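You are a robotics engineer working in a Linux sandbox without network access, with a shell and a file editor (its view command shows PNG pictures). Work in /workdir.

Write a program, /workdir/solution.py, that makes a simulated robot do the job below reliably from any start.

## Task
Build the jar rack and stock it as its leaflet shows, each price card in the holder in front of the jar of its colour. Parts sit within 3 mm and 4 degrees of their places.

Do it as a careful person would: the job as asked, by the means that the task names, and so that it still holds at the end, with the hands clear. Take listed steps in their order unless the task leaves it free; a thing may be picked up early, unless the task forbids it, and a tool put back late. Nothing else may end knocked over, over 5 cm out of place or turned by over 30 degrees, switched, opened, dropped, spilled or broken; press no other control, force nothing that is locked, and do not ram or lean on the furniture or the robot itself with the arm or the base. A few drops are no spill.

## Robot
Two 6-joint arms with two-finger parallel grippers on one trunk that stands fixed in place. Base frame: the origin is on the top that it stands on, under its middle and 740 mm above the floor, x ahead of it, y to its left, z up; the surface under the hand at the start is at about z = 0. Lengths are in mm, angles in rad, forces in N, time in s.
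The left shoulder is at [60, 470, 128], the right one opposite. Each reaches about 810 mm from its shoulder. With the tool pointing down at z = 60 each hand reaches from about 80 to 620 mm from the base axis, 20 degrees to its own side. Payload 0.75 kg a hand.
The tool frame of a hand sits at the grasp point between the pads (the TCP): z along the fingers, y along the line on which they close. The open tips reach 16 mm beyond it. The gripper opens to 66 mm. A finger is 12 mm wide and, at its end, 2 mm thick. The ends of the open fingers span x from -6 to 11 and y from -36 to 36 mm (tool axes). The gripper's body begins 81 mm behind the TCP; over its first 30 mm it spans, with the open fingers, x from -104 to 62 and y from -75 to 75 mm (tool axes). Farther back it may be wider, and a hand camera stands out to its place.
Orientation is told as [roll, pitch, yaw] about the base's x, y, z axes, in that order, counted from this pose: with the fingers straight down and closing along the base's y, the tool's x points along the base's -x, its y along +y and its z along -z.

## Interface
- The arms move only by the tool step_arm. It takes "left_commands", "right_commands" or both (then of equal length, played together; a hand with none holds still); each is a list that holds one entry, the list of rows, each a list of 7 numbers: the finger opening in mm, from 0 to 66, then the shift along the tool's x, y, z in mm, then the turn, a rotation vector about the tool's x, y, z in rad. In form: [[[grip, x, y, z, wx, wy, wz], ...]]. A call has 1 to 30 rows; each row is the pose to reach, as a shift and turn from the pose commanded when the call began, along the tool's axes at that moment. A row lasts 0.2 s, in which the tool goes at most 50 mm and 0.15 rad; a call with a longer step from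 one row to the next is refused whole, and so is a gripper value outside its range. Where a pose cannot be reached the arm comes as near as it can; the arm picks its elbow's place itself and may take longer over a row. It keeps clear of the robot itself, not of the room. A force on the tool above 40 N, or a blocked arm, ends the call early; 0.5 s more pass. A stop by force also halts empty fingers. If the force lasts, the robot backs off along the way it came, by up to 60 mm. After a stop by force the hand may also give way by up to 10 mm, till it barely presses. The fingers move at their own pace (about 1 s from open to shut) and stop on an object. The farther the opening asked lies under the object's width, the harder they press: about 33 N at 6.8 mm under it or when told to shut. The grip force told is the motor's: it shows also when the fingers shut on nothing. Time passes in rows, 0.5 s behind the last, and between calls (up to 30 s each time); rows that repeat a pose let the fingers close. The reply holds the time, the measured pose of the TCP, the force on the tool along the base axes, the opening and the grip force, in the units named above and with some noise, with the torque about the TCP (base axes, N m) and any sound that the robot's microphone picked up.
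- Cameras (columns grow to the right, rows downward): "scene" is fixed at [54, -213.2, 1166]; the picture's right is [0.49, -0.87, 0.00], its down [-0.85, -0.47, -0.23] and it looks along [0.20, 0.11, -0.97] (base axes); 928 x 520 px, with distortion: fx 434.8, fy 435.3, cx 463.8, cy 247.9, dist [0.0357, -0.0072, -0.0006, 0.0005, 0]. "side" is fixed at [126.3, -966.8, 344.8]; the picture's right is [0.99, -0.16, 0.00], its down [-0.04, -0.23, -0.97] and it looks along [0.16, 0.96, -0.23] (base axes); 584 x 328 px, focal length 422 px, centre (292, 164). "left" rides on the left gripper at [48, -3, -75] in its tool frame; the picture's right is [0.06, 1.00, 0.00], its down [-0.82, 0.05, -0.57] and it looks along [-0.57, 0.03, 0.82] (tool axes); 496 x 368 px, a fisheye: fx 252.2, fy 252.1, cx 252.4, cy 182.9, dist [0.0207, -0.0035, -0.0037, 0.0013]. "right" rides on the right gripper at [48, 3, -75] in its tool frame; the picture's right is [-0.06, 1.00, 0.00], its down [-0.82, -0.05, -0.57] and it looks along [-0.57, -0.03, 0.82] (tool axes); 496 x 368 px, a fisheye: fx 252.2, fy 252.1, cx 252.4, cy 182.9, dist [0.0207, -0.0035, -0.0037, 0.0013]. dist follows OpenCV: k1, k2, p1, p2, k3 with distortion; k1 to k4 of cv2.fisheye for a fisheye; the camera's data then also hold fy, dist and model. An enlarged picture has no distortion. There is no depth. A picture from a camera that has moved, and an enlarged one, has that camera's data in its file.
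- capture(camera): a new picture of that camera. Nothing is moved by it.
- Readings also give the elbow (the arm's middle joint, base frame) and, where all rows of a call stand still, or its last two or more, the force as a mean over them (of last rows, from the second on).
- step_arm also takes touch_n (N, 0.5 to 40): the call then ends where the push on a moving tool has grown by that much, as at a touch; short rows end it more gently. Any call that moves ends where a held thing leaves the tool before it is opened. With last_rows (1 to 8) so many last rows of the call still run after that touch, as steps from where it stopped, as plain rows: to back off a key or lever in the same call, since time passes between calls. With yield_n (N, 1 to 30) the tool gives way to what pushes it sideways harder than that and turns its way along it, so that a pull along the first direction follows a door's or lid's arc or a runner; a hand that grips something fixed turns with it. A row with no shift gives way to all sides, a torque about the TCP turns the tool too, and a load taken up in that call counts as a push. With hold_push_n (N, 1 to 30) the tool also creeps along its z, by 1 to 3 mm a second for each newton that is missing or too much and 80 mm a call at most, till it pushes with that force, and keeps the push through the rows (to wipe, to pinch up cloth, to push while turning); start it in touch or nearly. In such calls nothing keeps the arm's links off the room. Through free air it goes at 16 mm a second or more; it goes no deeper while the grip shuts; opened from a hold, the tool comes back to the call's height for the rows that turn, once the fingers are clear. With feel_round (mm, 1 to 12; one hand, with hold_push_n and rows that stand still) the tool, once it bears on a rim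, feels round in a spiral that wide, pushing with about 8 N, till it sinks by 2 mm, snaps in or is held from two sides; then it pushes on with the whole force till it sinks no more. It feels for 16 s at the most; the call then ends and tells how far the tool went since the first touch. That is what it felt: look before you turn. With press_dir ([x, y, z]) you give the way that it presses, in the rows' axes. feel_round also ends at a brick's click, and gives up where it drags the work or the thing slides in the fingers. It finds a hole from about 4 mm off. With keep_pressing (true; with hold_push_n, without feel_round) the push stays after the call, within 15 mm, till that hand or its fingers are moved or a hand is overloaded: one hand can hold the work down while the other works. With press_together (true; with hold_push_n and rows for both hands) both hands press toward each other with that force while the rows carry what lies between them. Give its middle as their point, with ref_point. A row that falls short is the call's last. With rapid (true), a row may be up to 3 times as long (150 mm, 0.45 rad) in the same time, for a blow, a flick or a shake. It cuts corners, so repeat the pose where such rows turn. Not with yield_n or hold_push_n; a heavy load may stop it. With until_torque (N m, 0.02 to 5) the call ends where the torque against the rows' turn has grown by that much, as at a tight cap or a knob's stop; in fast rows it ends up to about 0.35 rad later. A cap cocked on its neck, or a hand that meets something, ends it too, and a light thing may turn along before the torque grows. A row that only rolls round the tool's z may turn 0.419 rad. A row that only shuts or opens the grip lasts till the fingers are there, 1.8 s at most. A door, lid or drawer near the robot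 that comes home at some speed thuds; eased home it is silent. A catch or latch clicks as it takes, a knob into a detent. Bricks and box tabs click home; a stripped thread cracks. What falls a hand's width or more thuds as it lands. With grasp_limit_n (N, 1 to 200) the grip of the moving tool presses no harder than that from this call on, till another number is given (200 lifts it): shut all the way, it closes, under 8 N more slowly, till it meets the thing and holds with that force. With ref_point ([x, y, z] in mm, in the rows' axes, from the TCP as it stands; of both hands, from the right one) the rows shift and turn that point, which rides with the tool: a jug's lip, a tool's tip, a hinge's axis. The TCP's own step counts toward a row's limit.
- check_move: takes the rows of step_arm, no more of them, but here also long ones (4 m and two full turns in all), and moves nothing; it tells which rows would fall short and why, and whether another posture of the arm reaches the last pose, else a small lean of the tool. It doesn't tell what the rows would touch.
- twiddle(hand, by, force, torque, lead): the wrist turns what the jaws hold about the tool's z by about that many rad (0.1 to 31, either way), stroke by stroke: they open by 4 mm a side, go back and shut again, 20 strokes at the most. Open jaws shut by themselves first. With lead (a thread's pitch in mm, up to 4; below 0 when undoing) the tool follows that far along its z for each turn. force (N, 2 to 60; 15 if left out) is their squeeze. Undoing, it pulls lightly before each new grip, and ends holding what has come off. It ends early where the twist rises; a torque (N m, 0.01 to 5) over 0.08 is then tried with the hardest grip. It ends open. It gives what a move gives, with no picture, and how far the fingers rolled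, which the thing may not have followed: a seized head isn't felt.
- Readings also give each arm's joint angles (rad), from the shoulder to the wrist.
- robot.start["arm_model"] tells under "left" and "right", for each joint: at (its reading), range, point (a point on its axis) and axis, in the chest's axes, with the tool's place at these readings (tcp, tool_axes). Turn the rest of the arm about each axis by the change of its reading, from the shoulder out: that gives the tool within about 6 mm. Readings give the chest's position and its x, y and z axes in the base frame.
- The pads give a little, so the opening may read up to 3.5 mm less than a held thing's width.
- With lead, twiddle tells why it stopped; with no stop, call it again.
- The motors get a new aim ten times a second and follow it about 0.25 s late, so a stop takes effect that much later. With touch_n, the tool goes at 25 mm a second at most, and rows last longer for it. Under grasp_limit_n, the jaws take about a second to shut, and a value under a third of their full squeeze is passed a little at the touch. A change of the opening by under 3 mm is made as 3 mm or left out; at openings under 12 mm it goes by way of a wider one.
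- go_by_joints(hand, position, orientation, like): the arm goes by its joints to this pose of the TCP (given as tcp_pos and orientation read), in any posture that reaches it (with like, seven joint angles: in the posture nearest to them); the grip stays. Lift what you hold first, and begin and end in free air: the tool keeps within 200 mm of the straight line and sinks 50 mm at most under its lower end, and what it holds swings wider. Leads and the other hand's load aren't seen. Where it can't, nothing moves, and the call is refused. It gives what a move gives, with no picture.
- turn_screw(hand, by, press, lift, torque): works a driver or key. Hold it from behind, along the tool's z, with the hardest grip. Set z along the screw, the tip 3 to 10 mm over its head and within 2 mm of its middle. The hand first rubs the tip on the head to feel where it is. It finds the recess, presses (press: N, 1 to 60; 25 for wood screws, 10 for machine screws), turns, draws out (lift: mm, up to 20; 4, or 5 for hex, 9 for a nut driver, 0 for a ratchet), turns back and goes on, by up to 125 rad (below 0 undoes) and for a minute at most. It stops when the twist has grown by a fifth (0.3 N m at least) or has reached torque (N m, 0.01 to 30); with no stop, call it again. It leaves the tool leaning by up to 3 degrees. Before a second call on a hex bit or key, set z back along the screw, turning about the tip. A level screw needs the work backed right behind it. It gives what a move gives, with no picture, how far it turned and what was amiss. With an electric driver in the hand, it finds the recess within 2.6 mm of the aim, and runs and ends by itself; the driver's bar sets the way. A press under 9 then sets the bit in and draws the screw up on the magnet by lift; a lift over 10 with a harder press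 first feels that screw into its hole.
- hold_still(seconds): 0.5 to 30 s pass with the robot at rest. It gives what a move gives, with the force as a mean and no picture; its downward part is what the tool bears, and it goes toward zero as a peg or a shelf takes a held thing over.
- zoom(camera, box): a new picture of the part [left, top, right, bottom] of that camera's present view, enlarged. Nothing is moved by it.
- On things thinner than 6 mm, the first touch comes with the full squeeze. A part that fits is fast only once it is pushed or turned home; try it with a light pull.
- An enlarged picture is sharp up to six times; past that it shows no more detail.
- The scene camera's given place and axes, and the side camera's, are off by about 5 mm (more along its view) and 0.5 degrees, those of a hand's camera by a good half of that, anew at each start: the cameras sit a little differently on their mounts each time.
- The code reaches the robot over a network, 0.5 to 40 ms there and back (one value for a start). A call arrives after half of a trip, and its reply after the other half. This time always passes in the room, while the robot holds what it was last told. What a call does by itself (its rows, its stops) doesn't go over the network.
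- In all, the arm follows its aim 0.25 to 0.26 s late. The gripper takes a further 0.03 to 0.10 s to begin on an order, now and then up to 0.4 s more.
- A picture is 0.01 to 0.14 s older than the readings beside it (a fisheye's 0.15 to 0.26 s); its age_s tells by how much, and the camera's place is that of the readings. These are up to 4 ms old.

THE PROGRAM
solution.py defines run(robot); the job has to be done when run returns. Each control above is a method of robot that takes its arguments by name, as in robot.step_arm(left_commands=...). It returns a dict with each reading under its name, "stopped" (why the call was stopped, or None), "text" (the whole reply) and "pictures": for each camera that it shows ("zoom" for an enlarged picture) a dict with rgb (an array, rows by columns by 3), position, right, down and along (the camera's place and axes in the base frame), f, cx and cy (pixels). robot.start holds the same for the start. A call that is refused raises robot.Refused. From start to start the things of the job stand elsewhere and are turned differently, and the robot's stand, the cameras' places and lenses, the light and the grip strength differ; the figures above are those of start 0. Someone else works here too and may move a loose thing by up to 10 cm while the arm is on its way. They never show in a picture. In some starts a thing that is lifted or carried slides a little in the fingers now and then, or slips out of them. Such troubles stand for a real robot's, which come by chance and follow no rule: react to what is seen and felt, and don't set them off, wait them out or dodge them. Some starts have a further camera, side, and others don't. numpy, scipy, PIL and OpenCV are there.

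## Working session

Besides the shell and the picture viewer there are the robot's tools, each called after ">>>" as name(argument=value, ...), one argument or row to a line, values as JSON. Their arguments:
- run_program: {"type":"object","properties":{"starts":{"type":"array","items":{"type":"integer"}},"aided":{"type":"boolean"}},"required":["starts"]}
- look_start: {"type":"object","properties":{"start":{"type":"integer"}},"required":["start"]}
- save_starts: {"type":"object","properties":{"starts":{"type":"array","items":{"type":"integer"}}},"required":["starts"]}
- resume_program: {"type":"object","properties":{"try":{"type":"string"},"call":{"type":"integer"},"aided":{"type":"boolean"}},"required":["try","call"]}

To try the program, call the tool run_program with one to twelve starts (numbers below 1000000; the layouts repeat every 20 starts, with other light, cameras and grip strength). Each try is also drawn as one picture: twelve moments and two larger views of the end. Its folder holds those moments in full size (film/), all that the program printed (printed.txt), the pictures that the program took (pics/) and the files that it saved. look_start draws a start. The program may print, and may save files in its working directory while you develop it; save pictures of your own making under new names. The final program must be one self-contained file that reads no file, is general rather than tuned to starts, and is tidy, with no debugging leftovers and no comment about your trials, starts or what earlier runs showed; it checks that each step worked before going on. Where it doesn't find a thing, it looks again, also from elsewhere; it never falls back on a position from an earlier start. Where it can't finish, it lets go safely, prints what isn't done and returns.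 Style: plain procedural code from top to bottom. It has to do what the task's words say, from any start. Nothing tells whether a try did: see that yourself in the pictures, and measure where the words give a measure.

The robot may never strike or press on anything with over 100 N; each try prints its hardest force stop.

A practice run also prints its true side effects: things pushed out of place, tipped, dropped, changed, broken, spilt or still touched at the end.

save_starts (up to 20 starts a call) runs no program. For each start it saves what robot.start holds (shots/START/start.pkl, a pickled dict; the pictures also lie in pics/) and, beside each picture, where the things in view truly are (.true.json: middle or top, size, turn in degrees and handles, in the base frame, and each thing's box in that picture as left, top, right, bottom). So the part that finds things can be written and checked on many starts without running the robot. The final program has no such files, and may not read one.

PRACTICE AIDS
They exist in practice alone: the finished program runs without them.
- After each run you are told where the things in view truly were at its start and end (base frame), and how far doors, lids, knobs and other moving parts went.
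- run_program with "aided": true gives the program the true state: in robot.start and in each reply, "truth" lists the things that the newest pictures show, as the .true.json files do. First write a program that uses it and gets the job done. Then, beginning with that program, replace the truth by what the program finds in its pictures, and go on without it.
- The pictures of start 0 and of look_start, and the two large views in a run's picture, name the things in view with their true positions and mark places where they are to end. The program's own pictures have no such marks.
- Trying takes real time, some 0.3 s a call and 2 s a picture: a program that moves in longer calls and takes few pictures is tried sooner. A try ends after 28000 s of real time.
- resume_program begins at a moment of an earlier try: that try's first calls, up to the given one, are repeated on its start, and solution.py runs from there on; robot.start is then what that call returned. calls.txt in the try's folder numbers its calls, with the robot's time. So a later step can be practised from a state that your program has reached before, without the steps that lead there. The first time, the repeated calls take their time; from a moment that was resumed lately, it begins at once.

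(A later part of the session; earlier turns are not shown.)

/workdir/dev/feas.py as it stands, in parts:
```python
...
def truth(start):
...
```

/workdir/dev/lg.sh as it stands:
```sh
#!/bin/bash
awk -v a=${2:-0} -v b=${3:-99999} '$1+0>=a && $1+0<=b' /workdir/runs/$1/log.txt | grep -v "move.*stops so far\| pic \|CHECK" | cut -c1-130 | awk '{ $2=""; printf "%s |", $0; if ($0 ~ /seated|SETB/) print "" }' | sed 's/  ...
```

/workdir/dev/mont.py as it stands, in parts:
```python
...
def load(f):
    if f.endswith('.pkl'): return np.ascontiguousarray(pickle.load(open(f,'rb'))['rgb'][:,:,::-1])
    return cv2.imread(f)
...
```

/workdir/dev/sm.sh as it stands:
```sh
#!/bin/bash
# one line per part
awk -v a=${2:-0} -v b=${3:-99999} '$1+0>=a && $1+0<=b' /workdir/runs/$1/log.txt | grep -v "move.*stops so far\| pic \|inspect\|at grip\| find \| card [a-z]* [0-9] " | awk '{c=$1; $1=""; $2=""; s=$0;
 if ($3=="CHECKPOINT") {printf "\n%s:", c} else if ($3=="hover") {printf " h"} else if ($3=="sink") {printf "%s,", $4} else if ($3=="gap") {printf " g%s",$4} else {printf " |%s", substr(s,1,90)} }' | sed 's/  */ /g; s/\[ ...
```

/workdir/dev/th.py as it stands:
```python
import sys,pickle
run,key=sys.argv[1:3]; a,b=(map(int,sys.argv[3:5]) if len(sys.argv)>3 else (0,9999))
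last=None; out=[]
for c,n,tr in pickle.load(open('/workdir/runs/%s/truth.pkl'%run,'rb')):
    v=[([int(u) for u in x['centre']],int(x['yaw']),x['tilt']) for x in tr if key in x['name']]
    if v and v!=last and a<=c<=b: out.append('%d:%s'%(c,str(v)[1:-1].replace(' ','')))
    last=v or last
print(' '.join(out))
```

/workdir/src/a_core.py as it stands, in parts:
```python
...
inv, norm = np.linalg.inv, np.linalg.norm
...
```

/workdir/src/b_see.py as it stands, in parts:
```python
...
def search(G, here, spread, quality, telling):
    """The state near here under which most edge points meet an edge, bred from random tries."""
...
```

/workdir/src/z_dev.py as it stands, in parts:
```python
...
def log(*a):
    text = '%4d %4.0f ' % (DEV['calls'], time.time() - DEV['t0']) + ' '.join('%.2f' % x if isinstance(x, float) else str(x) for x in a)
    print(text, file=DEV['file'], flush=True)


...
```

>>> run_program(
  starts=[20,23,24,25,27,28,29,33,34,35,36,37],
  aided=true,
)

```text
start 20: the program ran to its end; ended at 1716 s after 1093 calls; force stops 0; side effects: none; picture: runs/026_start20/film.png
truly, at the start (base frame, mm): jar rack base middle [227.0, 83.0, 15.0], turned 167.0 degrees; stepped side panel middle [535.0, 296.0, 104.0], turned -90.0 degrees; stepped side panel middle [535.0, 226.0, 104.0], turned -90.0 degrees; jar shelf middle [219.0, 369.0, 9.0], turned -92.0 degrees; jar shelf middle [344.0, 392.0, 9.0], turned -94.0 degrees; rack sign middle [475.0, 19.0, 36.0], turned -73.0 degrees; red sweet jar middle [320.0, -273.0, 30.0], turned -97.0 degrees; red price card middle [435.0, -336.0, 25.0], turned -90.0 degrees; yellow sweet jar middle [334.0, -81.0, 30.0], turned -112.0 degrees; yellow price card middle [478.0, -336.0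, 25.0], turned -90.0 degrees; green sweet jar middle [216.0, -150.0, 30.0], turned -72.0 degrees; green price card middle [436.0, -200.0, 25.0], turned -90.0 degrees; purple sweet jar middle [143.0, -339.0, 30.0], turned -73.0 degrees; purple price card middle [478.0, -268.0, 25.0], turned -90.0 degrees; pink sweet jar middle [306.0, -381.0, 30.0], turned -84.0 degrees; pink price card middle [435.0, -268.0, 25.0], turned -90.0 degrees
truly, at the end (base frame, mm): jar rack base middle [227.0, 83.0, 15.0], turned 167.0 degrees; stepped side panel middle [108.0, 111.0, 108.0], turned 167.0 degrees; stepped side panel middle [346.0, 56.0, 108.0], turned 167.0 degrees; jar shelf middle [238.0, 127.0, 57.0], turned 167.0 degrees; jar shelf middle [223.0, 63.0, 111.0], turned 167.0 degrees; rack sign middle [213.0, 21.0, 197.0], turned 167.0 degrees; red sweet jar middle [307.0, 105.0, 86.0], turned 144.0 degrees; red price card middle [313.0, 135.0, 73.0], turned 167.0 degrees; yellow sweet jar middle [237.0, 122.0, 86.0], turned 26.0 degrees; yellow price card middle [244.0, 150.0, 73.0], turned 167.0 degrees; green sweet jar middle [167.0, 138.0, 86.0], turned 110.0 degrees; green price card middle [173.0, 167.0, 73.0], turned 167.0 degrees; purple sweet jar middle [293.0, 42.0, 140.0], turned -25.0 degrees; purple price card middle [298.0, 71.0, 127.0], turned 167.0 degrees; pink sweet jar middle [222.0, 59.0, 140.0], turned 83.0 degrees; pink price card middle [228.0, 87.0, 127.0], turned 167.0 degrees
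Setback: no way to pass the green jar to the other hand.
Setback: no way to pass the green jar to the other hand.
Setback: no way to pass the green jar to the other hand.
Setback: no way to pass the green jar to the other hand.
The rack is built and stocked.

start 23: the program ran to its end; ended at 1048 s after 772 calls; force stops 0; side effects: none; picture: runs/026_start23/film.png
truly, at the start (base frame, mm): jar rack base middle [238.0, -155.0, 15.0], turned -170.0 degrees; stepped side panel middle [558.0, 171.0, 104.0], turned -81.0 degrees; stepped side panel middle [569.0, 102.0, 104.0], turned -81.0 degrees; jar shelf middle [126.0, 233.0, 9.0], turned 61.0 degrees; jar shelf middle [401.0, 187.0, 9.0], turned -91.0 degrees; rack sign middle [482.0, -115.0, 36.0], turned -96.0 degrees; red sweet jar middle [310.0, -403.0, 30.0], turned -89.0 degrees; red price card middle [404.0, -488.0, 25.0], turned -90.0 degrees; yellow sweet jar middle [176.0, -347.0, 30.0], turned -92.0 degrees; yellow price card middle [447.0, -488.0, 25.0], turned -90.0 degrees; green sweet jar middle [320.0, -334.0, 30.0], turned 94.0 degrees; green price card middle [403.0, -352.0, 25.0], turned -90.0 degrees; purple sweet jar middle [262.0, -528.0, 30.0], turned 34.0 degrees; purple price card middle [446.0, -420.0, 25.0], turned -90.0 degrees; pink sweet jar middle [342.0, -507.0, 30.0], turned -75.0 degrees; pink price card middle [404.0, -420.0, 25.0], turned -90.0 degrees
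truly, at the end (base frame, mm): jar rack base middle [238.0, -156.0, 15.0], turned -170.0 degrees; stepped side panel middle [118.0, -177.0, 108.0], turned -170.0 degrees; stepped side panel middle [359.0, -134.0, 108.0], turned -170.0 degrees; jar shelf middle [242.0, -176.0, 111.0], turned -170.0 degrees; jar shelf middle [231.0, -113.0, 57.0], turned -170.0 degrees; rack sign middle [250.0, -218.0, 197.0], turned -170.0 degrees; red sweet jar middle [303.0, -106.0, 86.0], turned 86.0 degrees; red price card middle [297.0, -76.0, 73.0], turned -169.0 degrees; yellow sweet jar middle [232.0, -118.0, 86.0], turned -7.0 degrees; yellow price card middle [226.0, -89.0, 73.0], turned -170.0 degrees; green sweet jar middle [160.0, -130.0, 86.0], turned -91.0 degrees; green price card middle [155.0, -102.0, 73.0], turned -170.0 degrees; purple sweet jar middle [314.0, -168.0, 140.0], turned 134.0 degrees; purple price card middle [308.0, -139.0, 127.0], turned -170.0 degrees; pink sweet jar middle [243.0, -181.0, 140.0], turned -20.0 degrees; pink price card middle [237.0, -151.0, 127.0], turned -170.0 degrees
The rack is built and stocked.

start 24: the program ran to its end; ended at 206 s after 98 calls; force stops 0; side effects: none; picture: runs/026_start24/film.png
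truly, at the start (base frame, mm): jar rack base middle [303.0, -20.0, 15.0], turned 49.0 degrees; stepped side panel middle [519.0, 295.0, 104.0], turned -68.0 degrees; stepped side panel middle [545.0, 230.0, 104.0], turned -68.0 degrees; jar shelf middle [206.0, 388.0, 9.0], turned 83.0 degrees; jar shelf middle [336.0, 328.0, 9.0], turned -105.0 degrees; rack sign middle [526.0, -1.0, 36.0], turned -93.0 degrees; red sweet jar middle [339.0, -296.0, 30.0], turned -87.0 degrees; red price card middle [447.0, -383.0, 25.0], turned -97.0 degrees; yellow sweet jar middle [236.0, -247.0, 30.0], turned -96.0 degrees; yellow price card middle [489.0, -388.0, 25.0], turned -97.0 degrees; green sweet jar middle [351.0, -223.0, 30.0], turned -83.0 degrees; green price card middle [463.0, -248.0, 25.0], turned -97.0 degrees; purple sweet jar middle [182.0, -370.0, 30.0], turned -124.0 degrees; purple price card middle [497.0, -320.0, 25.0], turned -97.0 degrees; pink sweet jar middle [357.0, -369.0, 30.0], turned 84.0 degrees; pink price card middle [455.0, -315.0, 25.0], turned -97.0 degrees
truly, at the end (base frame, mm): jar rack base middle [303.0, -20.0, 15.0], turned 49.0 degrees; stepped side panel middle [519.0, 293.0, 104.0], turned -68.0 degrees; stepped side panel middle [144.0, -60.0, 38.0], turned 49.0 degrees; jar shelf middle [206.0, 388.0, 9.0], turned 83.0 degrees; jar shelf middle [336.0, 328.0, 9.0], turned -105.0 degrees; rack sign middle [526.0, -1.0, 36.0], turned -93.0 degrees; red sweet jar middle [339.0, -296.0, 30.0], turned -87.0 degrees; red price card middle [447.0, -383.0, 25.0], turned -97.0 degrees; yellow sweet jar middle [236.0, -247.0, 30.0], turned -96.0 degrees; yellow price card middle [489.0, -388.0, 25.0], turned -97.0 degrees; green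 sweet jar middle [351.0, -223.0, 30.0], turned -83.0 degrees; green price card middle [463.0, -248.0, 25.0], turned -97.0 degrees; purple sweet jar middle [182.0, -370.0, 30.0], turned -124.0 degrees; purple price card middle [497.0, -320.0, 25.0], turned -97.0 degrees; pink sweet jar middle [357.0, -369.0, 30.0], turned 84.0 degrees; pink price card middle [455.0, -315.0, 25.0], turned -97.0 degrees
KeyError: None

start 25: the program ran to its end; ended at 1208 s after 854 calls; force stops 0; side effects: none; picture: runs/026_start25/film.png
truly, at the start (base frame, mm): jar rack base middle [317.0, -7.0, 15.0], turned 88.0 degrees; stepped side panel middle [530.0, 259.0, 104.0], turned -86.0 degrees; stepped side panel middle [535.0, 190.0, 104.0], turned -86.0 degrees; jar shelf middle [230.0, 402.0, 9.0], turned 77.0 degrees; jar shelf middle [361.0, 338.0, 9.0], turned -93.0 degrees; rack sign middle [454.0, -68.0, 36.0], turned -82.0 degrees; red sweet jar middle [329.0, -304.0, 30.0], turned -105.0 degrees; red price card middle [405.0, -410.0, 25.0], turned -85.0 degrees; yellow sweet jar middle [177.0, -193.0, 30.0], turned -115.0 degrees; yellow price card middle [447.0, -407.0, 25.0], turned -85.0 degrees; green sweet jar middle [250.0, -224.0, 30.0], turned -115.0 degrees; green price card middle [394.0, -274.0, 25.0], turned -85.0 degrees; purple sweet jar middle [134.0, -319.0, 30.0], turned 72.0 degrees; purple price card middle [442.0, -339.0, 25.0], turned -85.0 degrees; pink sweet jar middle [312.0, -391.0, 30.0], turned -111.0 degrees; pink price card middle [399.0, -342.0, 25.0], turned -85.0 degrees
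truly, at the end (base frame, mm): jar rack base middle [317.0, -7.0, 15.0], turned 88.0 degrees; stepped side panel middle [321.0, 115.0, 108.0], turned 88.0 degrees; stepped side panel middle [313.0, -129.0, 108.0], turned 88.0 degrees; jar shelf middle [361.0, -8.0, 57.0], turned 88.0 degrees; jar shelf middle [297.0, -6.0, 111.0], turned 88.0 degrees; rack sign middle [253.0, -5.0, 197.0], turned 88.0 degrees; red sweet jar middle [353.0, -79.0, 86.0], turned -92.0 degrees; red price card middle [383.0, -80.0, 73.0], turned 88.0 degrees; yellow sweet jar middle [356.0, -7.0, 86.0], turned -101.0 degrees; yellow price card middle [385.0, -9.0, 73.0], turned 88.0 degrees; green sweet jar middle [359.0, 64.0, 86.0], turned 63.0 degrees; green price card middle [388.0, 64.0, 73.0], turned 88.0 degrees; purple sweet jar middle [290.0, -79.0, 140.0], turned -5.0 degrees; purple price card middle [320.0, -80.0, 127.0], turned 88.0 degrees; pink sweet jar middle [292.0, -6.0, 140.0], turned -83.0 degrees; pink price card middle [322.0, -7.0, 127.0], turned 88.0 degrees
Setback: the green jar is not where it was.
The rack is built and stocked.

start 27: the program ran to its end; ended at 1088 s after 784 calls; force stops 0; side effects: none; picture: runs/026_start27/film.png
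truly, at the start (base frame, mm): jar rack base middle [229.0, -33.0, 15.0], turned 112.0 degrees; stepped side panel middle [541.0, 293.0, 104.0], turned -104.0 degrees; stepped side panel middle [524.0, 225.0, 104.0], turned -104.0 degrees; jar shelf middle [255.0, 333.0, 9.0], turned -89.0 degrees; jar shelf middle [351.0, 360.0, 9.0], turned -86.0 degrees; rack sign middle [469.0, -19.0, 36.0], turned -97.0 degrees; red sweet jar middle [340.0, -338.0, 30.0], turned -89.0 degrees; red price card middle [470.0, -366.0, 25.0], turned -68.0 degrees; yellow sweet jar middle [198.0, -239.0, 30.0], turned 88.0 degrees; yellow price card middle [510.0, -350.0, 25.0], turned -68.0 degrees; green sweet jar middle [333.0, -259.0, 30.0], turned -79.0 degrees; green price card middle [419.0, -240.0, 25.0], turned -68.0 degrees; purple sweet jar middle [169.0, -323.0, 30.0], turned 12.0 degrees; purple price card middle [484.0, -287.0, 25.0], turned -68.0 degrees; pink sweet jar middle [253.0, -404.0, 30.0], turned -76.0 degrees; pink price card middle [444.0, -303.0, 25.0], turned -68.0 degrees
truly, at the end (base frame, mm): jar rack base middle [229.0, -33.0, 15.0], turned 112.0 degrees; stepped side panel middle [183.0, 80.0, 108.0], turned 112.0 degrees; stepped side panel middle [275.0, -146.0, 108.0], turned 112.0 degrees; jar shelf middle [210.0, -41.0, 111.0], turned 112.0 degrees; jar shelf middle [269.0, -17.0, 57.0], turned 112.0 degrees; rack sign middle [170.0, -57.0, 197.0], turned 112.0 degrees; red sweet jar middle [292.0, -85.0, 86.0], turned 9.0 degrees; red price card middle [319.0, -75.0, 73.0], turned 112.0 degrees; yellow sweet jar middle [265.0, -19.0, 86.0], turned -170.0 degrees; yellow price card middle [292.0, -8.0, 73.0], turned 112.0 degrees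; green sweet jar middle [237.0, 47.0, 86.0], turned -103.0 degrees; green price card middle [264.0, 58.0, 73.0], turned 112.0 degrees; purple sweet jar middle [233.0, -109.0, 140.0], turned 19.0 degrees; purple price card middle [259.0, -99.0, 127.0], turned 112.0 degrees; pink sweet jar middle [205.0, -44.0, 140.0], turned -114.0 degrees; pink price card middle [233.0, -32.0, 127.0], turned 113.0 degrees
Setback: the shelf 1 is not where it was.
The rack is built and stocked.

start 28: the program ran to its end; ended at 1053 s after 779 calls; force stops 0; side effects: none; picture: runs/026_start28/film.png
truly, at the start (base frame, mm): jar rack base middle [223.0, -2.0, 15.0], turned -168.0 degrees; stepped side panel middle [557.0, 267.0, 104.0], turned -105.0 degrees; stepped side panel middle [539.0, 200.0, 104.0], turned -105.0 degrees; jar shelf middle [216.0, 377.0, 9.0], turned 96.0 degrees; jar shelf middle [363.0, 351.0, 9.0], turned -100.0 degrees; rack sign middle [476.0, -47.0, 36.0], turned -82.0 degrees; red sweet jar middle [338.0, -304.0, 30.0], turned -79.0 degrees; red price card middle [394.0, -373.0, 25.0], turned -89.0 degrees; yellow sweet jar middle [253.0, -160.0, 30.0], turned -68.0 degrees; yellow price card middle [437.0, -373.0, 25.0], turned -89.0 degrees; green sweet jar middle [298.0, -230.0, 30.0], turned -96.0 degrees; green price card middle [393.0, -237.0, 25.0], turned -89.0 degrees; purple sweet jar middle [182.0, -351.0, 30.0], turned 129.0 degrees; purple price card middle [436.0, -305.0, 25.0], turned -89.0 degrees; pink sweet jar middle [291.0, -436.0, 30.0], turned -77.0 degrees; pink price card middle [394.0, -305.0, 25.0], turned -89.0 degrees
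truly, at the end (base frame, mm): jar rack base middle [223.0, -2.0, 15.0], turned -168.0 degrees; stepped side panel middle [103.0, -27.0, 108.0], turned -168.0 degrees; stepped side panel middle [342.0, 23.0, 108.0], turned -168.0 degrees; jar shelf middle [214.0, 41.0, 57.0], turned -168.0 degrees; jar shelf middle [227.0, -22.0, 111.0], turned -168.0 degrees; rack sign middle [235.0, -64.0, 197.0], turned -168.0 degrees; red sweet jar middle [286.0, 51.0, 86.0], turned 56.0 degrees; red price card middle [280.0, 80.0, 73.0], turned -169.0 degrees; yellow sweet jar middle [216.0, 37.0, 86.0], turned 75.0 degrees; yellow price card middle [209.0, 65.0, 73.0], turned -168.0 degrees; green sweet jar middle [144.0, 21.0, 86.0], turned 95.0 degrees; green price card middle [139.0, 51.0, 73.0], turned -168.0 degrees; purple sweet jar middle [298.0, -12.0, 140.0], turned 5.0 degrees; purple price card middle [292.0, 17.0, 127.0], turned -168.0 degrees; pink sweet jar middle [228.0, -27.0, 140.0], turned 36.0 degrees; pink price card middle [221.0, 2.0, 127.0], turned -168.0 degrees
Setback: the red jar cannot be set down as it is held.
The rack is built and stocked.

start 29: the program ran to its end; ended at 1016 s after 765 calls; force stops 0; side effects: none; picture: runs/026_start29/film.png
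truly, at the start (base frame, mm): jar rack base middle [254.0, -64.0, 15.0], turned 129.0 degrees; stepped side panel middle [523.0, 192.0, 104.0], turned -97.0 degrees; stepped side panel middle [514.0, 122.0, 104.0], turned -97.0 degrees; jar shelf middle [197.0, 260.0, 9.0], turned -107.0 degrees; jar shelf middle [337.0, 275.0, 9.0], turned -80.0 degrees; rack sign middle [471.0, -102.0, 36.0], turned -98.0 degrees; red sweet jar middle [345.0, -354.0, 30.0], turned -120.0 degrees; red price card middle [437.0, -435.0, 25.0], turned -95.0 degrees; yellow sweet jar middle [196.0, -282.0, 30.0], turned -91.0 degrees; yellow price card middle [480.0, -439.0, 25.0], turned -95.0 degrees; green sweet jar middle [378.0, -277.0, 30.0], turned -100.0 degrees; green price card middle [449.0, -300.0, 25.0], turned -95.0 degrees; purple sweet jar middle [183.0, -398.0, 30.0], turned -78.0 degrees; purple price card middle [486.0, -371.0, 25.0], turned -95.0 degrees; pink sweet jar middle [304.0, -439.0, 30.0], turned -118.0 degrees; pink price card middle [443.0, -368.0, 25.0], turned -95.0 degrees
truly, at the end (base frame, mm): jar rack base middle [254.0, -64.0, 15.0], turned 129.0 degrees; stepped side panel middle [177.0, 31.0, 108.0], turned 129.0 degrees; stepped side panel middle [331.0, -158.0, 108.0], turned 129.0 degrees; jar shelf middle [238.0, -76.0, 111.0], turned 129.0 degrees; jar shelf middle [288.0, -36.0, 57.0], turned 129.0 degrees; rack sign middle [205.0, -103.0, 197.0], turned 129.0 degrees; red sweet jar middle [330.0, -96.0, 86.0], turned -6.0 degrees; red price card middle [352.0, -76.0, 73.0], turned 129.0 degrees; yellow sweet jar middle [284.0, -40.0, 86.0], turned -140.0 degrees; yellow price card middle [308.0, -21.0, 73.0], turned 129.0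 degrees; green sweet jar middle [239.0, 17.0, 86.0], turned 29.0 degrees; green price card middle [262.0, 36.0, 73.0], turned 129.0 degrees; purple sweet jar middle [279.0, -136.0, 140.0], turned -38.0 degrees; purple price card middle [302.0, -117.0, 127.0], turned 129.0 degrees; pink sweet jar middle [233.0, -81.0, 140.0], turned -18.0 degrees; pink price card middle [257.0, -60.0, 127.0], turned 129.0 degrees
The shelf 1 has slid in the fingers.
The rack is built and stocked.

start 33: the program ran to its end; ended at 1001 s after 722 calls; force stops 0; side effects: none; picture: runs/026_start33/film.png
truly, at the start (base frame, mm): jar rack base middle [351.0, -11.0, 15.0], turned -89.0 degrees; stepped side panel middle [516.0, 266.0, 104.0], turned -85.0 degrees; stepped side panel middle [522.0, 196.0, 104.0], turned -85.0 degrees; jar shelf middle [151.0, 87.0, 9.0], turned 96.0 degrees; jar shelf middle [374.0, 427.0, 9.0], turned -154.0 degrees; rack sign middle [503.0, -77.0, 36.0], turned -85.0 degrees; red sweet jar middle [317.0, -328.0, 30.0], turned -110.0 degrees; red price card middle [450.0, -410.0, 25.0], turned -87.0 degrees; yellow sweet jar middle [162.0, -136.0, 30.0], turned -124.0 degrees; yellow price card middle [493.0, -408.0, 25.0], turned -87.0 degrees; green sweet jar middle [346.0, -226.0, 30.0], turned -114.0 degrees; green price card middle [444.0, -274.0, 25.0], turned -87.0 degrees; purple sweet jar middle [184.0, -281.0, 30.0], turned -122.0 degrees; purple price card middle [490.0, -340.0, 25.0], turned -87.0 degrees; pink sweet jar middle [262.0, -416.0, 30.0], turned -87.0 degrees; pink price card middle [447.0, -342.0, 25.0], turned -87.0 degrees
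truly, at the end (base frame, mm): jar rack base middle [351.0, -11.0, 15.0], turned -89.0 degrees; stepped side panel middle [354.0, -132.0, 108.0], turned -89.0 degrees; stepped side panel middle [348.0, 112.0, 108.0], turned -89.0 degrees; jar shelf middle [308.0, -12.0, 57.0], turned -89.0 degrees; jar shelf middle [371.0, -10.0, 111.0], turned -89.0 degrees; rack sign middle [415.0, -8.0, 197.0], turned -89.0 degrees; red sweet jar middle [310.0, 60.0, 86.0], turned -34.0 degrees; red price card middle [281.0, 60.0, 73.0], turned -88.0 degrees; yellow sweet jar middle [313.0, -11.0, 86.0], turned 102.0 degrees; yellow price card middle [283.0, -13.0, 73.0], turned -89.0 degrees; green sweet jar middle [315.0, -83.0, 86.0], turned 157.0 degrees; green price card middle [285.0, -84.0, 73.0], turned -88.0 degrees; purple sweet jar middle [374.0, 61.0, 140.0], turned -76.0 degrees; purple price card middle [344.0, 62.0, 127.0], turned -88.0 degrees; pink sweet jar middle [376.0, -9.0, 140.0], turned 154.0 degrees; pink price card middle [347.0, -10.0, 127.0], turned -89.0 degrees
The rack is built and stocked.

start 34: the program ran to its end; ended at 1052 s after 786 calls; force stops 0; side effects: none; picture: runs/026_start34/film.png
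truly, at the start (base frame, mm): jar rack base middle [337.0, -30.0, 15.0], turned -90.0 degrees; stepped side panel middle [507.0, 257.0, 104.0], turned -110.0 degrees; stepped side panel middle [484.0, 191.0, 104.0], turned -110.0 degrees; jar shelf middle [122.0, 162.0, 9.0], turned -100.0 degrees; jar shelf middle [259.0, 305.0, 9.0], turned -84.0 degrees; rack sign middle [462.0, -16.0, 36.0], turned -88.0 degrees; red sweet jar middle [285.0, -320.0, 30.0], turned -106.0 degrees; red price card middle [417.0, -371.0, 25.0], turned -85.0 degrees; yellow sweet jar middle [194.0, -140.0, 30.0], turned -97.0 degrees; yellow price card middle [460.0, -367.0, 25.0], turned -85.0 degrees; green sweet jar middle [322.0, -245.0, 30.0], turned -109.0 degrees; green price card middle [404.0, -235.0, 25.0], turned -85.0 degrees; purple sweet jar middle [101.0, -339.0, 30.0], turned 64.0 degrees; purple price card middle [453.0, -299.0, 25.0], turned -85.0 degrees; pink sweet jar middle [199.0, -381.0, 30.0], turned -86.0 degrees; pink price card middle [411.0, -303.0, 25.0], turned -85.0 degrees
truly, at the end (base frame, mm): jar rack base middle [337.0, -30.0, 15.0], turned -90.0 degrees; stepped side panel middle [338.0, -152.0, 108.0], turned -90.0 degrees; stepped side panel middle [337.0, 92.0, 108.0], turned -90.0 degrees; jar shelf middle [294.0, -30.0, 57.0], turned -89.0 degrees; jar shelf middle [357.0, -30.0, 111.0], turned -90.0 degrees; rack sign middle [401.0, -30.0, 197.0], turned -90.0 degrees; red sweet jar middle [297.0, 42.0, 86.0], turned 148.0 degrees; red price card middle [268.0, 41.0, 73.0], turned -89.0 degrees; yellow sweet jar middle [298.0, -29.0, 86.0], turned -67.0 degrees; yellow price card middle [269.0, -31.0, 73.0], turned -89.0 degrees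; green sweet jar middle [299.0, -103.0, 86.0], turned 161.0 degrees; green price card middle [270.0, -103.0, 73.0], turned -89.0 degrees; purple sweet jar middle [363.0, 43.0, 140.0], turned 169.0 degrees; purple price card middle [332.0, 43.0, 127.0], turned -90.0 degrees; pink sweet jar middle [362.0, -30.0, 140.0], turned 125.0 degrees; pink price card middle [332.0, -30.0, 127.0], turned -90.0 degrees
The rack is built and stocked.

start 35: the program ran to its end; ended at 1118 s after 856 calls; force stops 0; side effects: none; picture: runs/026_start35/film.png
truly, at the start (base frame, mm): jar rack base middle [311.0, -136.0, 15.0], turned 6.0 degrees; stepped side panel middle [549.0, 165.0, 104.0], turned -65.0 degrees; stepped side panel middle [578.0, 101.0, 104.0], turned -65.0 degrees; jar shelf middle [124.0, 193.0, 9.0], turned 152.0 degrees; jar shelf middle [384.0, 163.0, 9.0], turned -81.0 degrees; rack sign middle [522.0, -123.0, 36.0], turned -90.0 degrees; red sweet jar middle [368.0, -409.0, 30.0], turned 34.0 degrees; red price card middle [456.0, -473.0, 25.0], turned -80.0 degrees; yellow sweet jar middle [269.0, -310.0, 30.0], turned -89.0 degrees; yellow price card middle [498.0, -466.0, 25.0], turned -80.0 degrees; green sweet jar middle [364.0, -335.0, 30.0], turned -79.0 degrees; green price card middle [432.0, -339.0, 25.0], turned -80.0 degrees; purple sweet jar middle [250.0, -511.0, 30.0], turned -117.0 degrees; purple price card middle [486.0, -399.0, 25.0], turned -80.0 degrees; pink sweet jar middle [351.0, -500.0, 30.0], turned -87.0 degrees; pink price card middle [444.0, -406.0, 25.0], turned -80.0 degrees
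truly, at the end (base frame, mm): jar rack base middle [311.0, -136.0, 15.0], turned 6.0 degrees; stepped side panel middle [432.0, -123.0, 108.0], turned 6.0 degrees; stepped side panel middle [190.0, -150.0, 108.0], turned 6.0 degrees; jar shelf middle [309.0, -117.0, 111.0], turned 6.0 degrees; jar shelf middle [316.0, -180.0, 57.0], turned 7.0 degrees; rack sign middle [304.0, -73.0, 197.0], turned 6.0 degrees; red sweet jar middle [243.0, -183.0, 86.0], turned 41.0 degrees; red price card middle [248.0, -212.0, 73.0], turned 7.0 degrees; yellow sweet jar middle [316.0, -175.0, 86.0], turned -127.0 degrees; yellow price card middle [319.0, -204.0, 73.0], turned 6.0 degrees; green sweet jar middle [388.0, -166.0, 86.0], turned -73.0 degrees; green price card middle [390.0, -196.0, 73.0], turned 7.0 degrees; purple sweet jar middle [237.0, -120.0, 140.0], turned 174.0 degrees; purple price card middle [241.0, -150.0, 127.0], turned 7.0 degrees; pink sweet jar middle [309.0, -112.0, 140.0], turned -34.0 degrees; pink price card middle [312.0, -141.0, 127.0], turned 7.0 degrees
Setback: no free way for the left hand.
Setback: no free way for the left hand.
Setback: the pink jar is not where it was.
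The rack is built and stocked.

start 36: the program ran to its end; ended at 1026 s after 734 calls; force stops 0; side effects: none; picture: runs/026_start36/film.png
truly, at the start (base frame, mm): jar rack base middle [258.0, -41.0, 15.0], turned -177.0 degrees; stepped side panel middle [449.0, 307.0, 104.0], turned -71.0 degrees; stepped side panel middle [471.0, 241.0, 104.0], turned -71.0 degrees; jar shelf middle [172.0, 230.0, 9.0], turned 83.0 degrees; jar shelf middle [275.0, 386.0, 9.0], turned -91.0 degrees; rack sign middle [457.0, 2.0, 36.0], turned -88.0 degrees; red sweet jar middle [260.0, -259.0, 30.0], turned -86.0 degrees; red price card middle [402.0, -363.0, 25.0], turned -82.0 degrees; yellow sweet jar middle [199.0, -174.0, 30.0], turned -78.0 degrees; yellow price card middle [444.0, -357.0, 25.0], turned -82.0 degrees; green sweet jar middle [301.0, -184.0, 30.0], turned -47.0 degrees; green price card middle [383.0, -228.0, 25.0], turned -82.0 degrees; purple sweet jar middle [76.0, -277.0, 30.0], turned -98.0 degrees; purple price card middle [435.0, -289.0, 25.0], turned -82.0 degrees; pink sweet jar middle [257.0, -368.0, 30.0], turned -94.0 degrees; pink price card middle [392.0, -295.0, 25.0], turned -82.0 degrees
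truly, at the end (base frame, mm): jar rack base middle [258.0, -41.0, 15.0], turned -177.0 degrees; stepped side panel middle [137.0, -48.0, 108.0], turned -177.0 degrees; stepped side panel middle [380.0, -34.0, 108.0], turned -177.0 degrees; jar shelf middle [257.0, 3.0, 57.0], turned -177.0 degrees; jar shelf middle [260.0, -61.0, 111.0], turned -177.0 degrees; rack sign middle [263.0, -105.0, 197.0], turned -177.0 degrees; red sweet jar middle [328.0, 2.0, 86.0], turned -83.0 degrees; red price card middle [327.0, 32.0, 73.0], turned -177.0 degrees; yellow sweet jar middle [257.0, -3.0, 86.0], turned 90.0 degrees; yellow price card middle [256.0, 27.0, 73.0], turned -177.0 degrees; green sweet jar middle [185.0, -6.0, 86.0], turned 137.0 degrees; green price card middle [183.0, 23.0, 73.0], turned -177.0 degrees; purple sweet jar middle [332.0, -62.0, 140.0], turned -79.0 degrees; purple price card middle [330.0, -33.0, 127.0], turned -177.0 degrees; pink sweet jar middle [261.0, -67.0, 140.0], turned -31.0 degrees; pink price card middle [259.0, -37.0, 127.0], turned -177.0 degrees
The rack is built and stocked.

start 37: the program ran to its end; ended at 1123 s after 775 calls; force stops 0; side effects: none; picture: runs/026_start37/film.png
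truly, at the start (base frame, mm): jar rack base middle [304.0, -48.0, 15.0], turned -174.0 degrees; stepped side panel middle [476.0, 259.0, 104.0], turned -67.0 degrees; stepped side panel middle [504.0, 195.0, 104.0], turned -67.0 degrees; jar shelf middle [193.0, 265.0, 9.0], turned -88.0 degrees; jar shelf middle [304.0, 343.0, 9.0], turned -78.0 degrees; rack sign middle [510.0, -24.0, 36.0], turned -89.0 degrees; red sweet jar middle [327.0, -298.0, 30.0], turned -76.0 degrees; red price card middle [430.0, -418.0, 25.0], turned -81.0 degrees; yellow sweet jar middle [193.0, -213.0, 30.0], turned -85.0 degrees; yellow price card middle [472.0, -412.0, 25.0], turned -81.0 degrees; green sweet jar middle [375.0, -199.0, 30.0], turned -76.0 degrees; green price card middle [409.0, -284.0, 25.0], turned -81.0 degrees; purple sweet jar middle [169.0, -306.0, 30.0], turned -86.0 degrees; purple price card middle [462.0, -345.0, 25.0], turned -81.0 degrees; pink sweet jar middle [291.0, -379.0, 30.0], turned 25.0 degrees; pink price card middle [419.0, -351.0, 25.0], turned -81.0 degrees
truly, at the end (base frame, mm): jar rack base middle [304.0, -48.0, 15.0], turned -174.0 degrees; stepped side panel middle [183.0, -61.0, 108.0], turned -174.0 degrees; stepped side panel middle [426.0, -37.0, 108.0], turned -174.0 degrees; jar shelf middle [306.0, -69.0, 111.0], turned -174.0 degrees; jar shelf middle [300.0, -6.0, 57.0], turned -174.0 degrees; rack sign middle [310.0, -112.0, 197.0], turned -174.0 degrees; red sweet jar middle [372.0, -4.0, 86.0], turned 65.0 degrees; red price card middle [369.0, 26.0, 73.0], turned -174.0 degrees; yellow sweet jar middle [301.0, -10.0, 86.0], turned -141.0 degrees; yellow price card middle [299.0, 19.0, 73.0], turned -174.0 degrees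; green sweet jar middle [230.0, -17.0, 86.0], turned 124.0 degrees; green price card middle [226.0, 11.0, 73.0], turned -174.0 degrees; purple sweet jar middle [378.0, -68.0, 140.0], turned -65.0 degrees; purple price card middle [375.0, -38.0, 127.0], turned -174.0 degrees; pink sweet jar middle [307.0, -75.0, 140.0], turned -164.0 degrees; pink price card middle [303.0, -45.0, 127.0], turned -174.0 degrees
Setback: the green card is not where it was.
The rack is built and stocked.
```

```bash
cd /workdir; cat > dev/chk.py <<'EOF'
import sys,pickle,glob,numpy as np
# last truth of each thing against its seat
S={'panel':[(122.1,0,107.6),(-122.1,0,107.6)],'shelf':[(0,-43.6,56.7),(0,20.4,110.7)],'sign':[(0,63.85,196.8)]}
for row,(y,z) in ((('purple','pink','blue'),(20.4,109.1)),(('red','yellow','green'),(-43.6,55.1))):
    for i,c in enumerate(row):
        S[c+' sweet']=[((i-1)*72,y+5.1,z+30.5)]; S[c+' price']=[((i-1)*72,y-24.6,z+17.5)]
for r in sorted(glob.glob('/workdir/runs/%s*'%sys.argv[1])):
    try: tr=pickle.load(open(r+'/truth.pkl','rb'))
    except Exception: continue
    if not tr: continue
    last={}
    for c,n,t in tr:
        g={}
        for x in t: g.setdefault(x['name'],[]).append(x)
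        for k,v in g.items():
            if len(v)>=len(last.get(k,[])): last[k]=v
    b=last['jar rack base'][0]; a=np.radians(b['yaw']); R=np.array([[np.cos(a),np.sin(a),0],[-np.sin(a),np.cos(a),0],[0,0,1]])
    out=[]
    for k,v in last.items():
        key=[s for s in S if s in k and not (s=='shelf' and 'base' in k)]
        if not key: continue
        for x in v:
            p=R@(np.array(x['centre'])-[*b['centre'][:2],0]); e=min(np.linalg.norm(p-s) for s in S[key[0]])
            dy=0 if 'sweet' in k else abs((x['yaw']-b['yaw']+180)%360-180)
            out.append((e,x['tilt'],dy,k))
    print(r.split('/')[-1],'max off %.1f'%max(o[0] for o in out),'tilts',[(o[3][:10],o[1]) for o in out if o[1]>=2],[(o[3],round(o[0],1),o[2]) for o in out if o[0]>2.5 or o[2]>2])
EOF
python3 dev/chk.py 026; dev/sm.sh 026_start24 | cut -c1-700; python3 dev/th.py 026_start24 panel; tail -22 runs/026_start24/log.txt | cut -c1-200
```

```text
026_start20 max off 2.0 tilts [] []
026_start23 max off 1.3 tilts [('purple pri', 3), ('pink price', 3)] []
026_start24 max off 415.6 tilts [('stepped si', 85), ('red price ', 4), ('yellow pri', 4), ('green pric', 4), ('purple pri', 4), ('pink price', 4)] [('stepped side panel', np.float64(259.3), 117.0), ('stepped side panel', np.float64(117.4), 0.0), ('jar shelf', np.float64(415.6), 34.0), ('jar shelf', np.float64(353.1), 154.0), ('rack sign', np.float64(316.1), 142.0), ('red sweet jar', np.float64(211.2), 0), ('red price card', np.float64(302.4), 146.0), ('yellow sweet jar', np.float64(230.3), 0), ('yellow price card', np.float64(353.4), 146.0), ('green sweet jar', np.float64(240.3), 0), ('green price card', np.float64(249.9), 146.0), ('purple sweet jar', np.float64(335.5), 0), ('purple price card', np.float64(355.0), 146.0), ('pink sweet jar',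 np.float64(388.8), 0), ('pink price card', np.float64(343.3), 146.0)]
026_start25 max off 1.6 tilts [] []
026_start27 max off 1.9 tilts [('red price ', 2), ('purple pri', 2)] []
026_start28 max off 1.7 tilts [('purple pri', 3)] []
026_start29 max off 1.6 tilts [('pink price', 3)] []
026_start33 max off 1.9 tilts [('pink price', 3)] []
026_start34 max off 1.6 tilts [('pink price', 2)] []
026_start35 max off 2.6 tilts [] [('purple price card', np.float64(2.6), 1.0)]
026_start36 max off 1.8 tilts [] []
026_start37 max off 2.3 tilts [] []
 | cards (4, 1, 3, 2, 5, 0) [0.7 1. 1. 1. 1. 1.]
55: | plan panel 2 7.36 left [0. 2.3 72.5] g7.0 g7.0 | move right 29 stopped in row 30 (right hand): the held thing left the tool; the commande | Traceback (most recent call last): | line 1858, in run | | | line 1755, in run | | | line 1726, in build | name) | | line 1696, in persist | name) | line 1616, in deliver | name, support, inv(where(support)) @ turned[0]) | | line 1543, in set_down | (SLIDING, CREEPING)[station]) | | line 1464, in check_load | | | line 1005, in drop | flat(*T[:2, 3], 0, np.arctan2(T[1, 0], T[0, 0])), ASTRAY) | | line 243, in put | | | line 223, in reset | AT[block] | | | | END robot 193 s, cpu 9 s
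1:([519,295,104],-68,0),([545,230,104],-68,0) 71:([520,293,104],-68,0),([546,228,104],-68,0) 72:([519,293,104],-68,0),([546,228,119],-68,0) 73:([519,293,104],-68,0),([547,227,158],-67,0) 74:([519,293,104],-68,0),([278,12,249],-126,35) 77:([519,293,104],-68,0),([278,13,249],-126,35) 78:([519,293,104],-68,0),([278,13,250],-126,35) 86:([519,293,104],-68,0),([278,14,250],-126,35) 87:([519,293,104],-68,0),([278,14,251],-126,35) 89:([519,293,104],-68,0),([278,14,250],-126,35) 90:([519,293,104],-68,0),([277,14,249],-126,35) 92:([519,293,104],-68,0),([277,14,248],-126,35) 93:([519,293,104],-68,0),([277,14,247],-126,34) 95:([519,293,104],-68,0),([144,-60,38],49,85)
    return step(robot, name)
  File "solution.py", line 1616, in deliver
    set_down(robot, hand, name, support, inv(where(support)) @ turned[0])
    ~~~~~~~~^^^^^^^^^^^^^^^^^^^^^^^^^^^^^^^^^^^^^^^^^^^^^^^^^^^^^^^^^^^^^
  File "solution.py", line 1543, in set_down
    check_load(hand, name, (SLIDING, CREEPING)[station])
    ~~~~~~~~~~^^^^^^^^^^^^^^^^^^^^^^^^^^^^^^^^^^^^^^^^^^
  File "solution.py", line 1464, in check_load
    drop(hand)
    ~~~~^^^^^^
  File "solution.py", line 1005, in drop
    put(name, None, flat(*T[:2, 3], 0, np.arctan2(T[1, 0], T[0, 0])), ASTRAY)
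    ~~~^^^^^^^^^^^^^^^^^^^^^^^^^^^^^^^^^^^^^^^^^^^^^^^^^^^^^^^^^^^^^^^^^^^^^^
  File "solution.py", line 243, in put
    reset(name, sigma)
    ~~~~~^^^^^^^^^^^^^
  File "solution.py", line 223, in reset
    at = AT[block]
         ~~^^^^^^^
KeyError: None

  98  201 END robot 193 s, cpu 9 s
```

View /workdir/runs/026_start24/film.png

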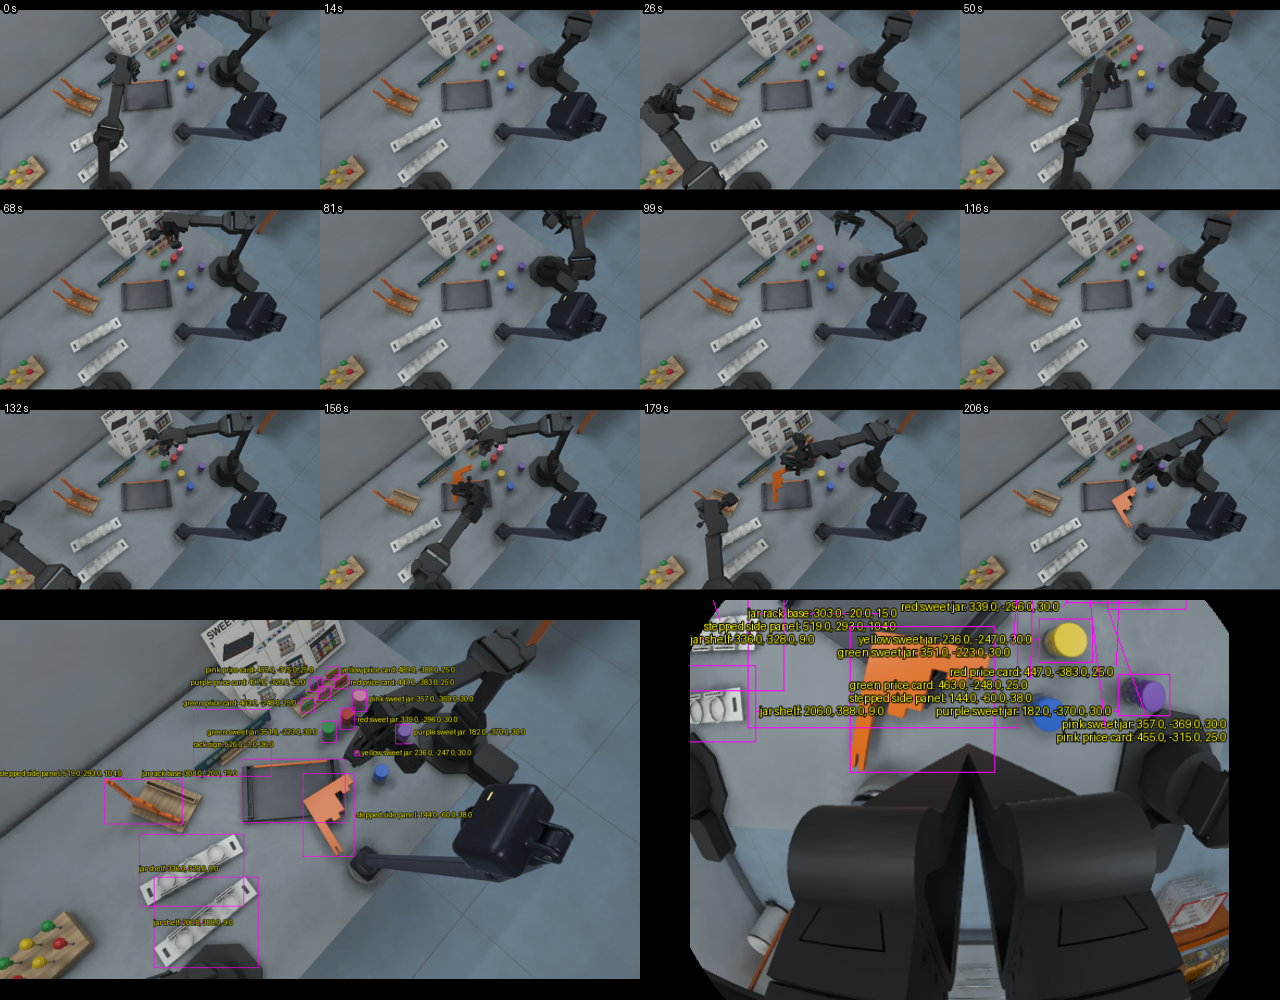

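```bash
cd /workdir; for r in 20 25 27 28 35 37; do echo "== $r"; dev/sm.sh 026_start$r | grep -i "SETB\|SLID" | cut -c1-520; done; cat > dev/tilt.py <<'EOF'
import sys,pickle,glob,re,numpy as np
P=[]
for r in sorted(glob.glob('/workdir/runs/%s*'%sys.argv[1])):
    tr=pickle.load(open(r+'/truth.pkl','rb'))
    for l in open(r+'/log.txt'):
        m=re.match(r'\s*(\d+)\s+\d+ seated (\w+) card (\S+) (\S+) \[(.*?)\]',l)
        if m and m.group(2)!='blue':
            c=int(m.group(1)); t=[x['tilt'] for cc,n,T in tr if cc<=c for x in T if x['name']==m.group(2)+' price card']
            if t: P.append((np.linalg.norm([float(x) for x in m.group(5).split()]),t[-1]))
P=np.array(P)
for t in np.unique(P[:,1]): e=P[P[:,1]==t,0]; print(t,len(e),np.percentile(e,[0,10,50,90,100]).round(1))
EOF
python3 dev/tilt.py 026
```

```text
== 20
1004: | plan green jar 7.01 right [0. 0. 43.] g39.5 | SETBACK no way to pass the green jar to the other hand deliver | SETBACK no way to pass the green jar to the other hand deliver | SETBACK no way to pass the green jar to the other hand deliver | SETBACK no way to pass the green jar to the other hand deliver h0.8, | plan green jar 5.02 left [1.4 5.4 40.3] g39.8 h1.9,1.4, | S 0.76 30.20 [1.2 -0.1 0.] [0. 0.1 -0.3]
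== 25
767: | plan green jar 7.01 right [0. 0. 43.] | SETBACK the green jar is not where it was take | moved ['green jar'] | plan green jar 7.02 right [0. 0. 43.] g39.8 h0.3, | plan green jar 1.76 left [2.3 1.3 42.5] g39.8 h2.8,0.6, | S 0.68 74.20 [1. -1. 0.] [0.7 -0.1 0.1]
== 27
153: | plan shelf 1 0.80 left [0. 0. 19.] | SETBACK the shelf 1 is not where it was take | moved ['shelf 1'] | plan shelf 1 2.94 left [1.8 0. 21.8] g57.4 h9.6,1.8,1.4, | S 0.89 203.20 [0.1 0.1 -0.1] [-0.3 0.2 0.9]
== 28
651: | plan red jar 4.03 right [0.6 -0.6 55.9] g39.7 | SETBACK the red jar cannot be set down as it is held deliver h0.4, | S 0.63 44.20 [1.8 -0.4 0.1] [-0.2 0.5 -1.3]
== 35
117: | plan panel 1 9.25 left [0. 0.1 70.9] g7.0 g7.0 | SETBACK no free way for the left hand park | SETBACK no free way for the left hand park h10.8,2.0,1.2, | S 0.90 232.00 [0.4 -0.2 -0.1] [-0.1 0.3 1.]
662: | plan pink jar 1.48 right [0. -2.7 42.5] | SETBACK the pink jar is not where it was take | moved ['pink jar'] | plan pink jar 1.49 right [0.7 2.6 42.5] g39.4 h2.3,-0.3, | S 0.69 74.40 [1. 1.1 -0.] [0.1 0.8 0.2]
== 37
466: | plan green card 0.94 right [0. 0. 41.] | SETBACK the green card is not where it was take | plan green card 1.06 right [0. 0. 41.] g0.4 h3.6, | S 0.86 114.40 [-0.9 0.1 -0.3] [0.4 0.1 -0.2]
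0.0 135 [0.  0.2 0.4 0.7 1.5]
1.0 3 [0.4 0.4 0.5 1.1 1.2]
2.0 15 [1.3 1.5 2.1 2.6 3. ]
3.0 13 [1.3 1.5 2.3 2.8 3. ]
4.0 2 [3.  3.1 3.4 3.7 3.8]
5.0 2 [5.  5.  5.2 5.3 5.3]
```

```bash
cd /workdir; cat > dev/tilt2.py <<'EOF'
import sys,pickle,glob,re,numpy as np
for r in sorted(glob.glob('/workdir/runs/%s*'%sys.argv[1])):
    tr=pickle.load(open(r+'/truth.pkl','rb')); L=open(r+'/log.txt').read().split('\n')
    j=[int(l.split()[0]) for l in L if re.search('plan \w+ jar',l)]
    if not j: continue
    out=''
    for col in ('purple','pink','red','yellow','green'):
        seq=[]; J=False
        for c,n,T in tr:
            for x in T:
                if x['name']==col+' price card' and x['centre'][2] in range(70,76) or x['name']==col+' price card' and x['centre'][2] in range(125,130):
                    if c>j[0] and not J: seq.append('|'); J=True
                    if not [s for s in seq if s!='|'] or [s for s in seq if s!='|'][-1]!=x['tilt']: seq.append(x['tilt'])
        out+=' %s:%s'%(col[:2],''.join(map(str,seq)))
    print(r[-7:],out)
EOF
python3 dev/tilt2.py 026 2>/dev/null; dev/lg.sh 026_start35 117 160 | cut -c1-900; dev/lg.sh 026_start37 466 480 | cut -c1-600; grep -A7 "plan green card 0.94" runs/026_start37/log.txt | cut -c1-200
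```

```text
start20  pu:0| pi:0| re:2340| ye:4010| gr:0|
start23  pu:23| pi:23| re:0| ye:0| gr:0|
start25  pu:0| pi:0| re:0| ye:50| gr:0|
start27  pu:52| pi:0| re:2| ye:0| gr:0|
start28  pu:3| pi:0| re:010| ye:0| gr:0|
start29  pu:0| pi:3| re:0| ye:0| gr:2|121
start33  pu:0| pi:023| re:0| ye:0| gr:0|
start34  pu:0| pi:2| re:0| ye:0| gr:0|
start35  pu:0| pi:30| re:0| ye:10| gr:0|
start36  pu:010| pi:0| re:0| ye:0| gr:0|
start37  pu:0| pi:0| re:0| ye:0| gr:0|
119 plan panel 1 9.25 left [ 0. 0.1 70.9] |124 i[0.9, 144.4] [0.8 0.8 0.6] |127 i[0.9, 141.2] [0.8 0.8 0.6] |131 at grip panel 1 [-0.6 0.1 -0. ] [ 1.4 1. -2.5] |132 gap 7.0 |139 i[0.9, 142.4] [0.7 0.6 0.6] |145 i[0.9, 248.0] [0.9 1. 0.6] |149 i[0.9, 213.2] [0.8 0.9 0.6] |153 at grip panel 1 [-0.2 0. -0. ] [ 0.2 0.6 -0.6] |154 gap 7.0 |157 SETBACK no free way for the left hand park |
159 SETBACK no free way for the left hand park |

468 plan green card 0.94 right [ 0. 0. 41.] |474 i[0.2, 77.2] [0.8 1.5 0.5] |474 SETBACK the green card is not where it was take |
479 find green card 0.76/24 |
 468  694 plan green card 0.94 right [ 0.  0. 41.]
 472  700    pic 166 left f1432 panel2 0.81/61 cardst 0.77/41 base 0.35/8 shelf2 0.76/99 shelf1 0.88/146 redcard 0.77/11 greencard 0.15/12
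 473  702    pic 167 right f550 cardst 0.84/124 greencard 0.22/44
 474  703    pic 168 scene f2780 panel2 0.84/52 cardst 0.86/59 signst 0.76/23 sign 0.67/142 base 0.84/15 shelf2 0.94/53 purplejar 0.43/10 pinkjar 0.81/24 bluejar 0.76/24 redjar 0.76/25 greenjar 0.86/2
 474  703 inspect green card [0.2, 77.2] [0.8 1.5 0.5]
 474  703 SETBACK the green card is not where it was take
 479  712 find green card 0.76/24
 479  712    pic 169 scene f2780 greencard 0.78/24
```

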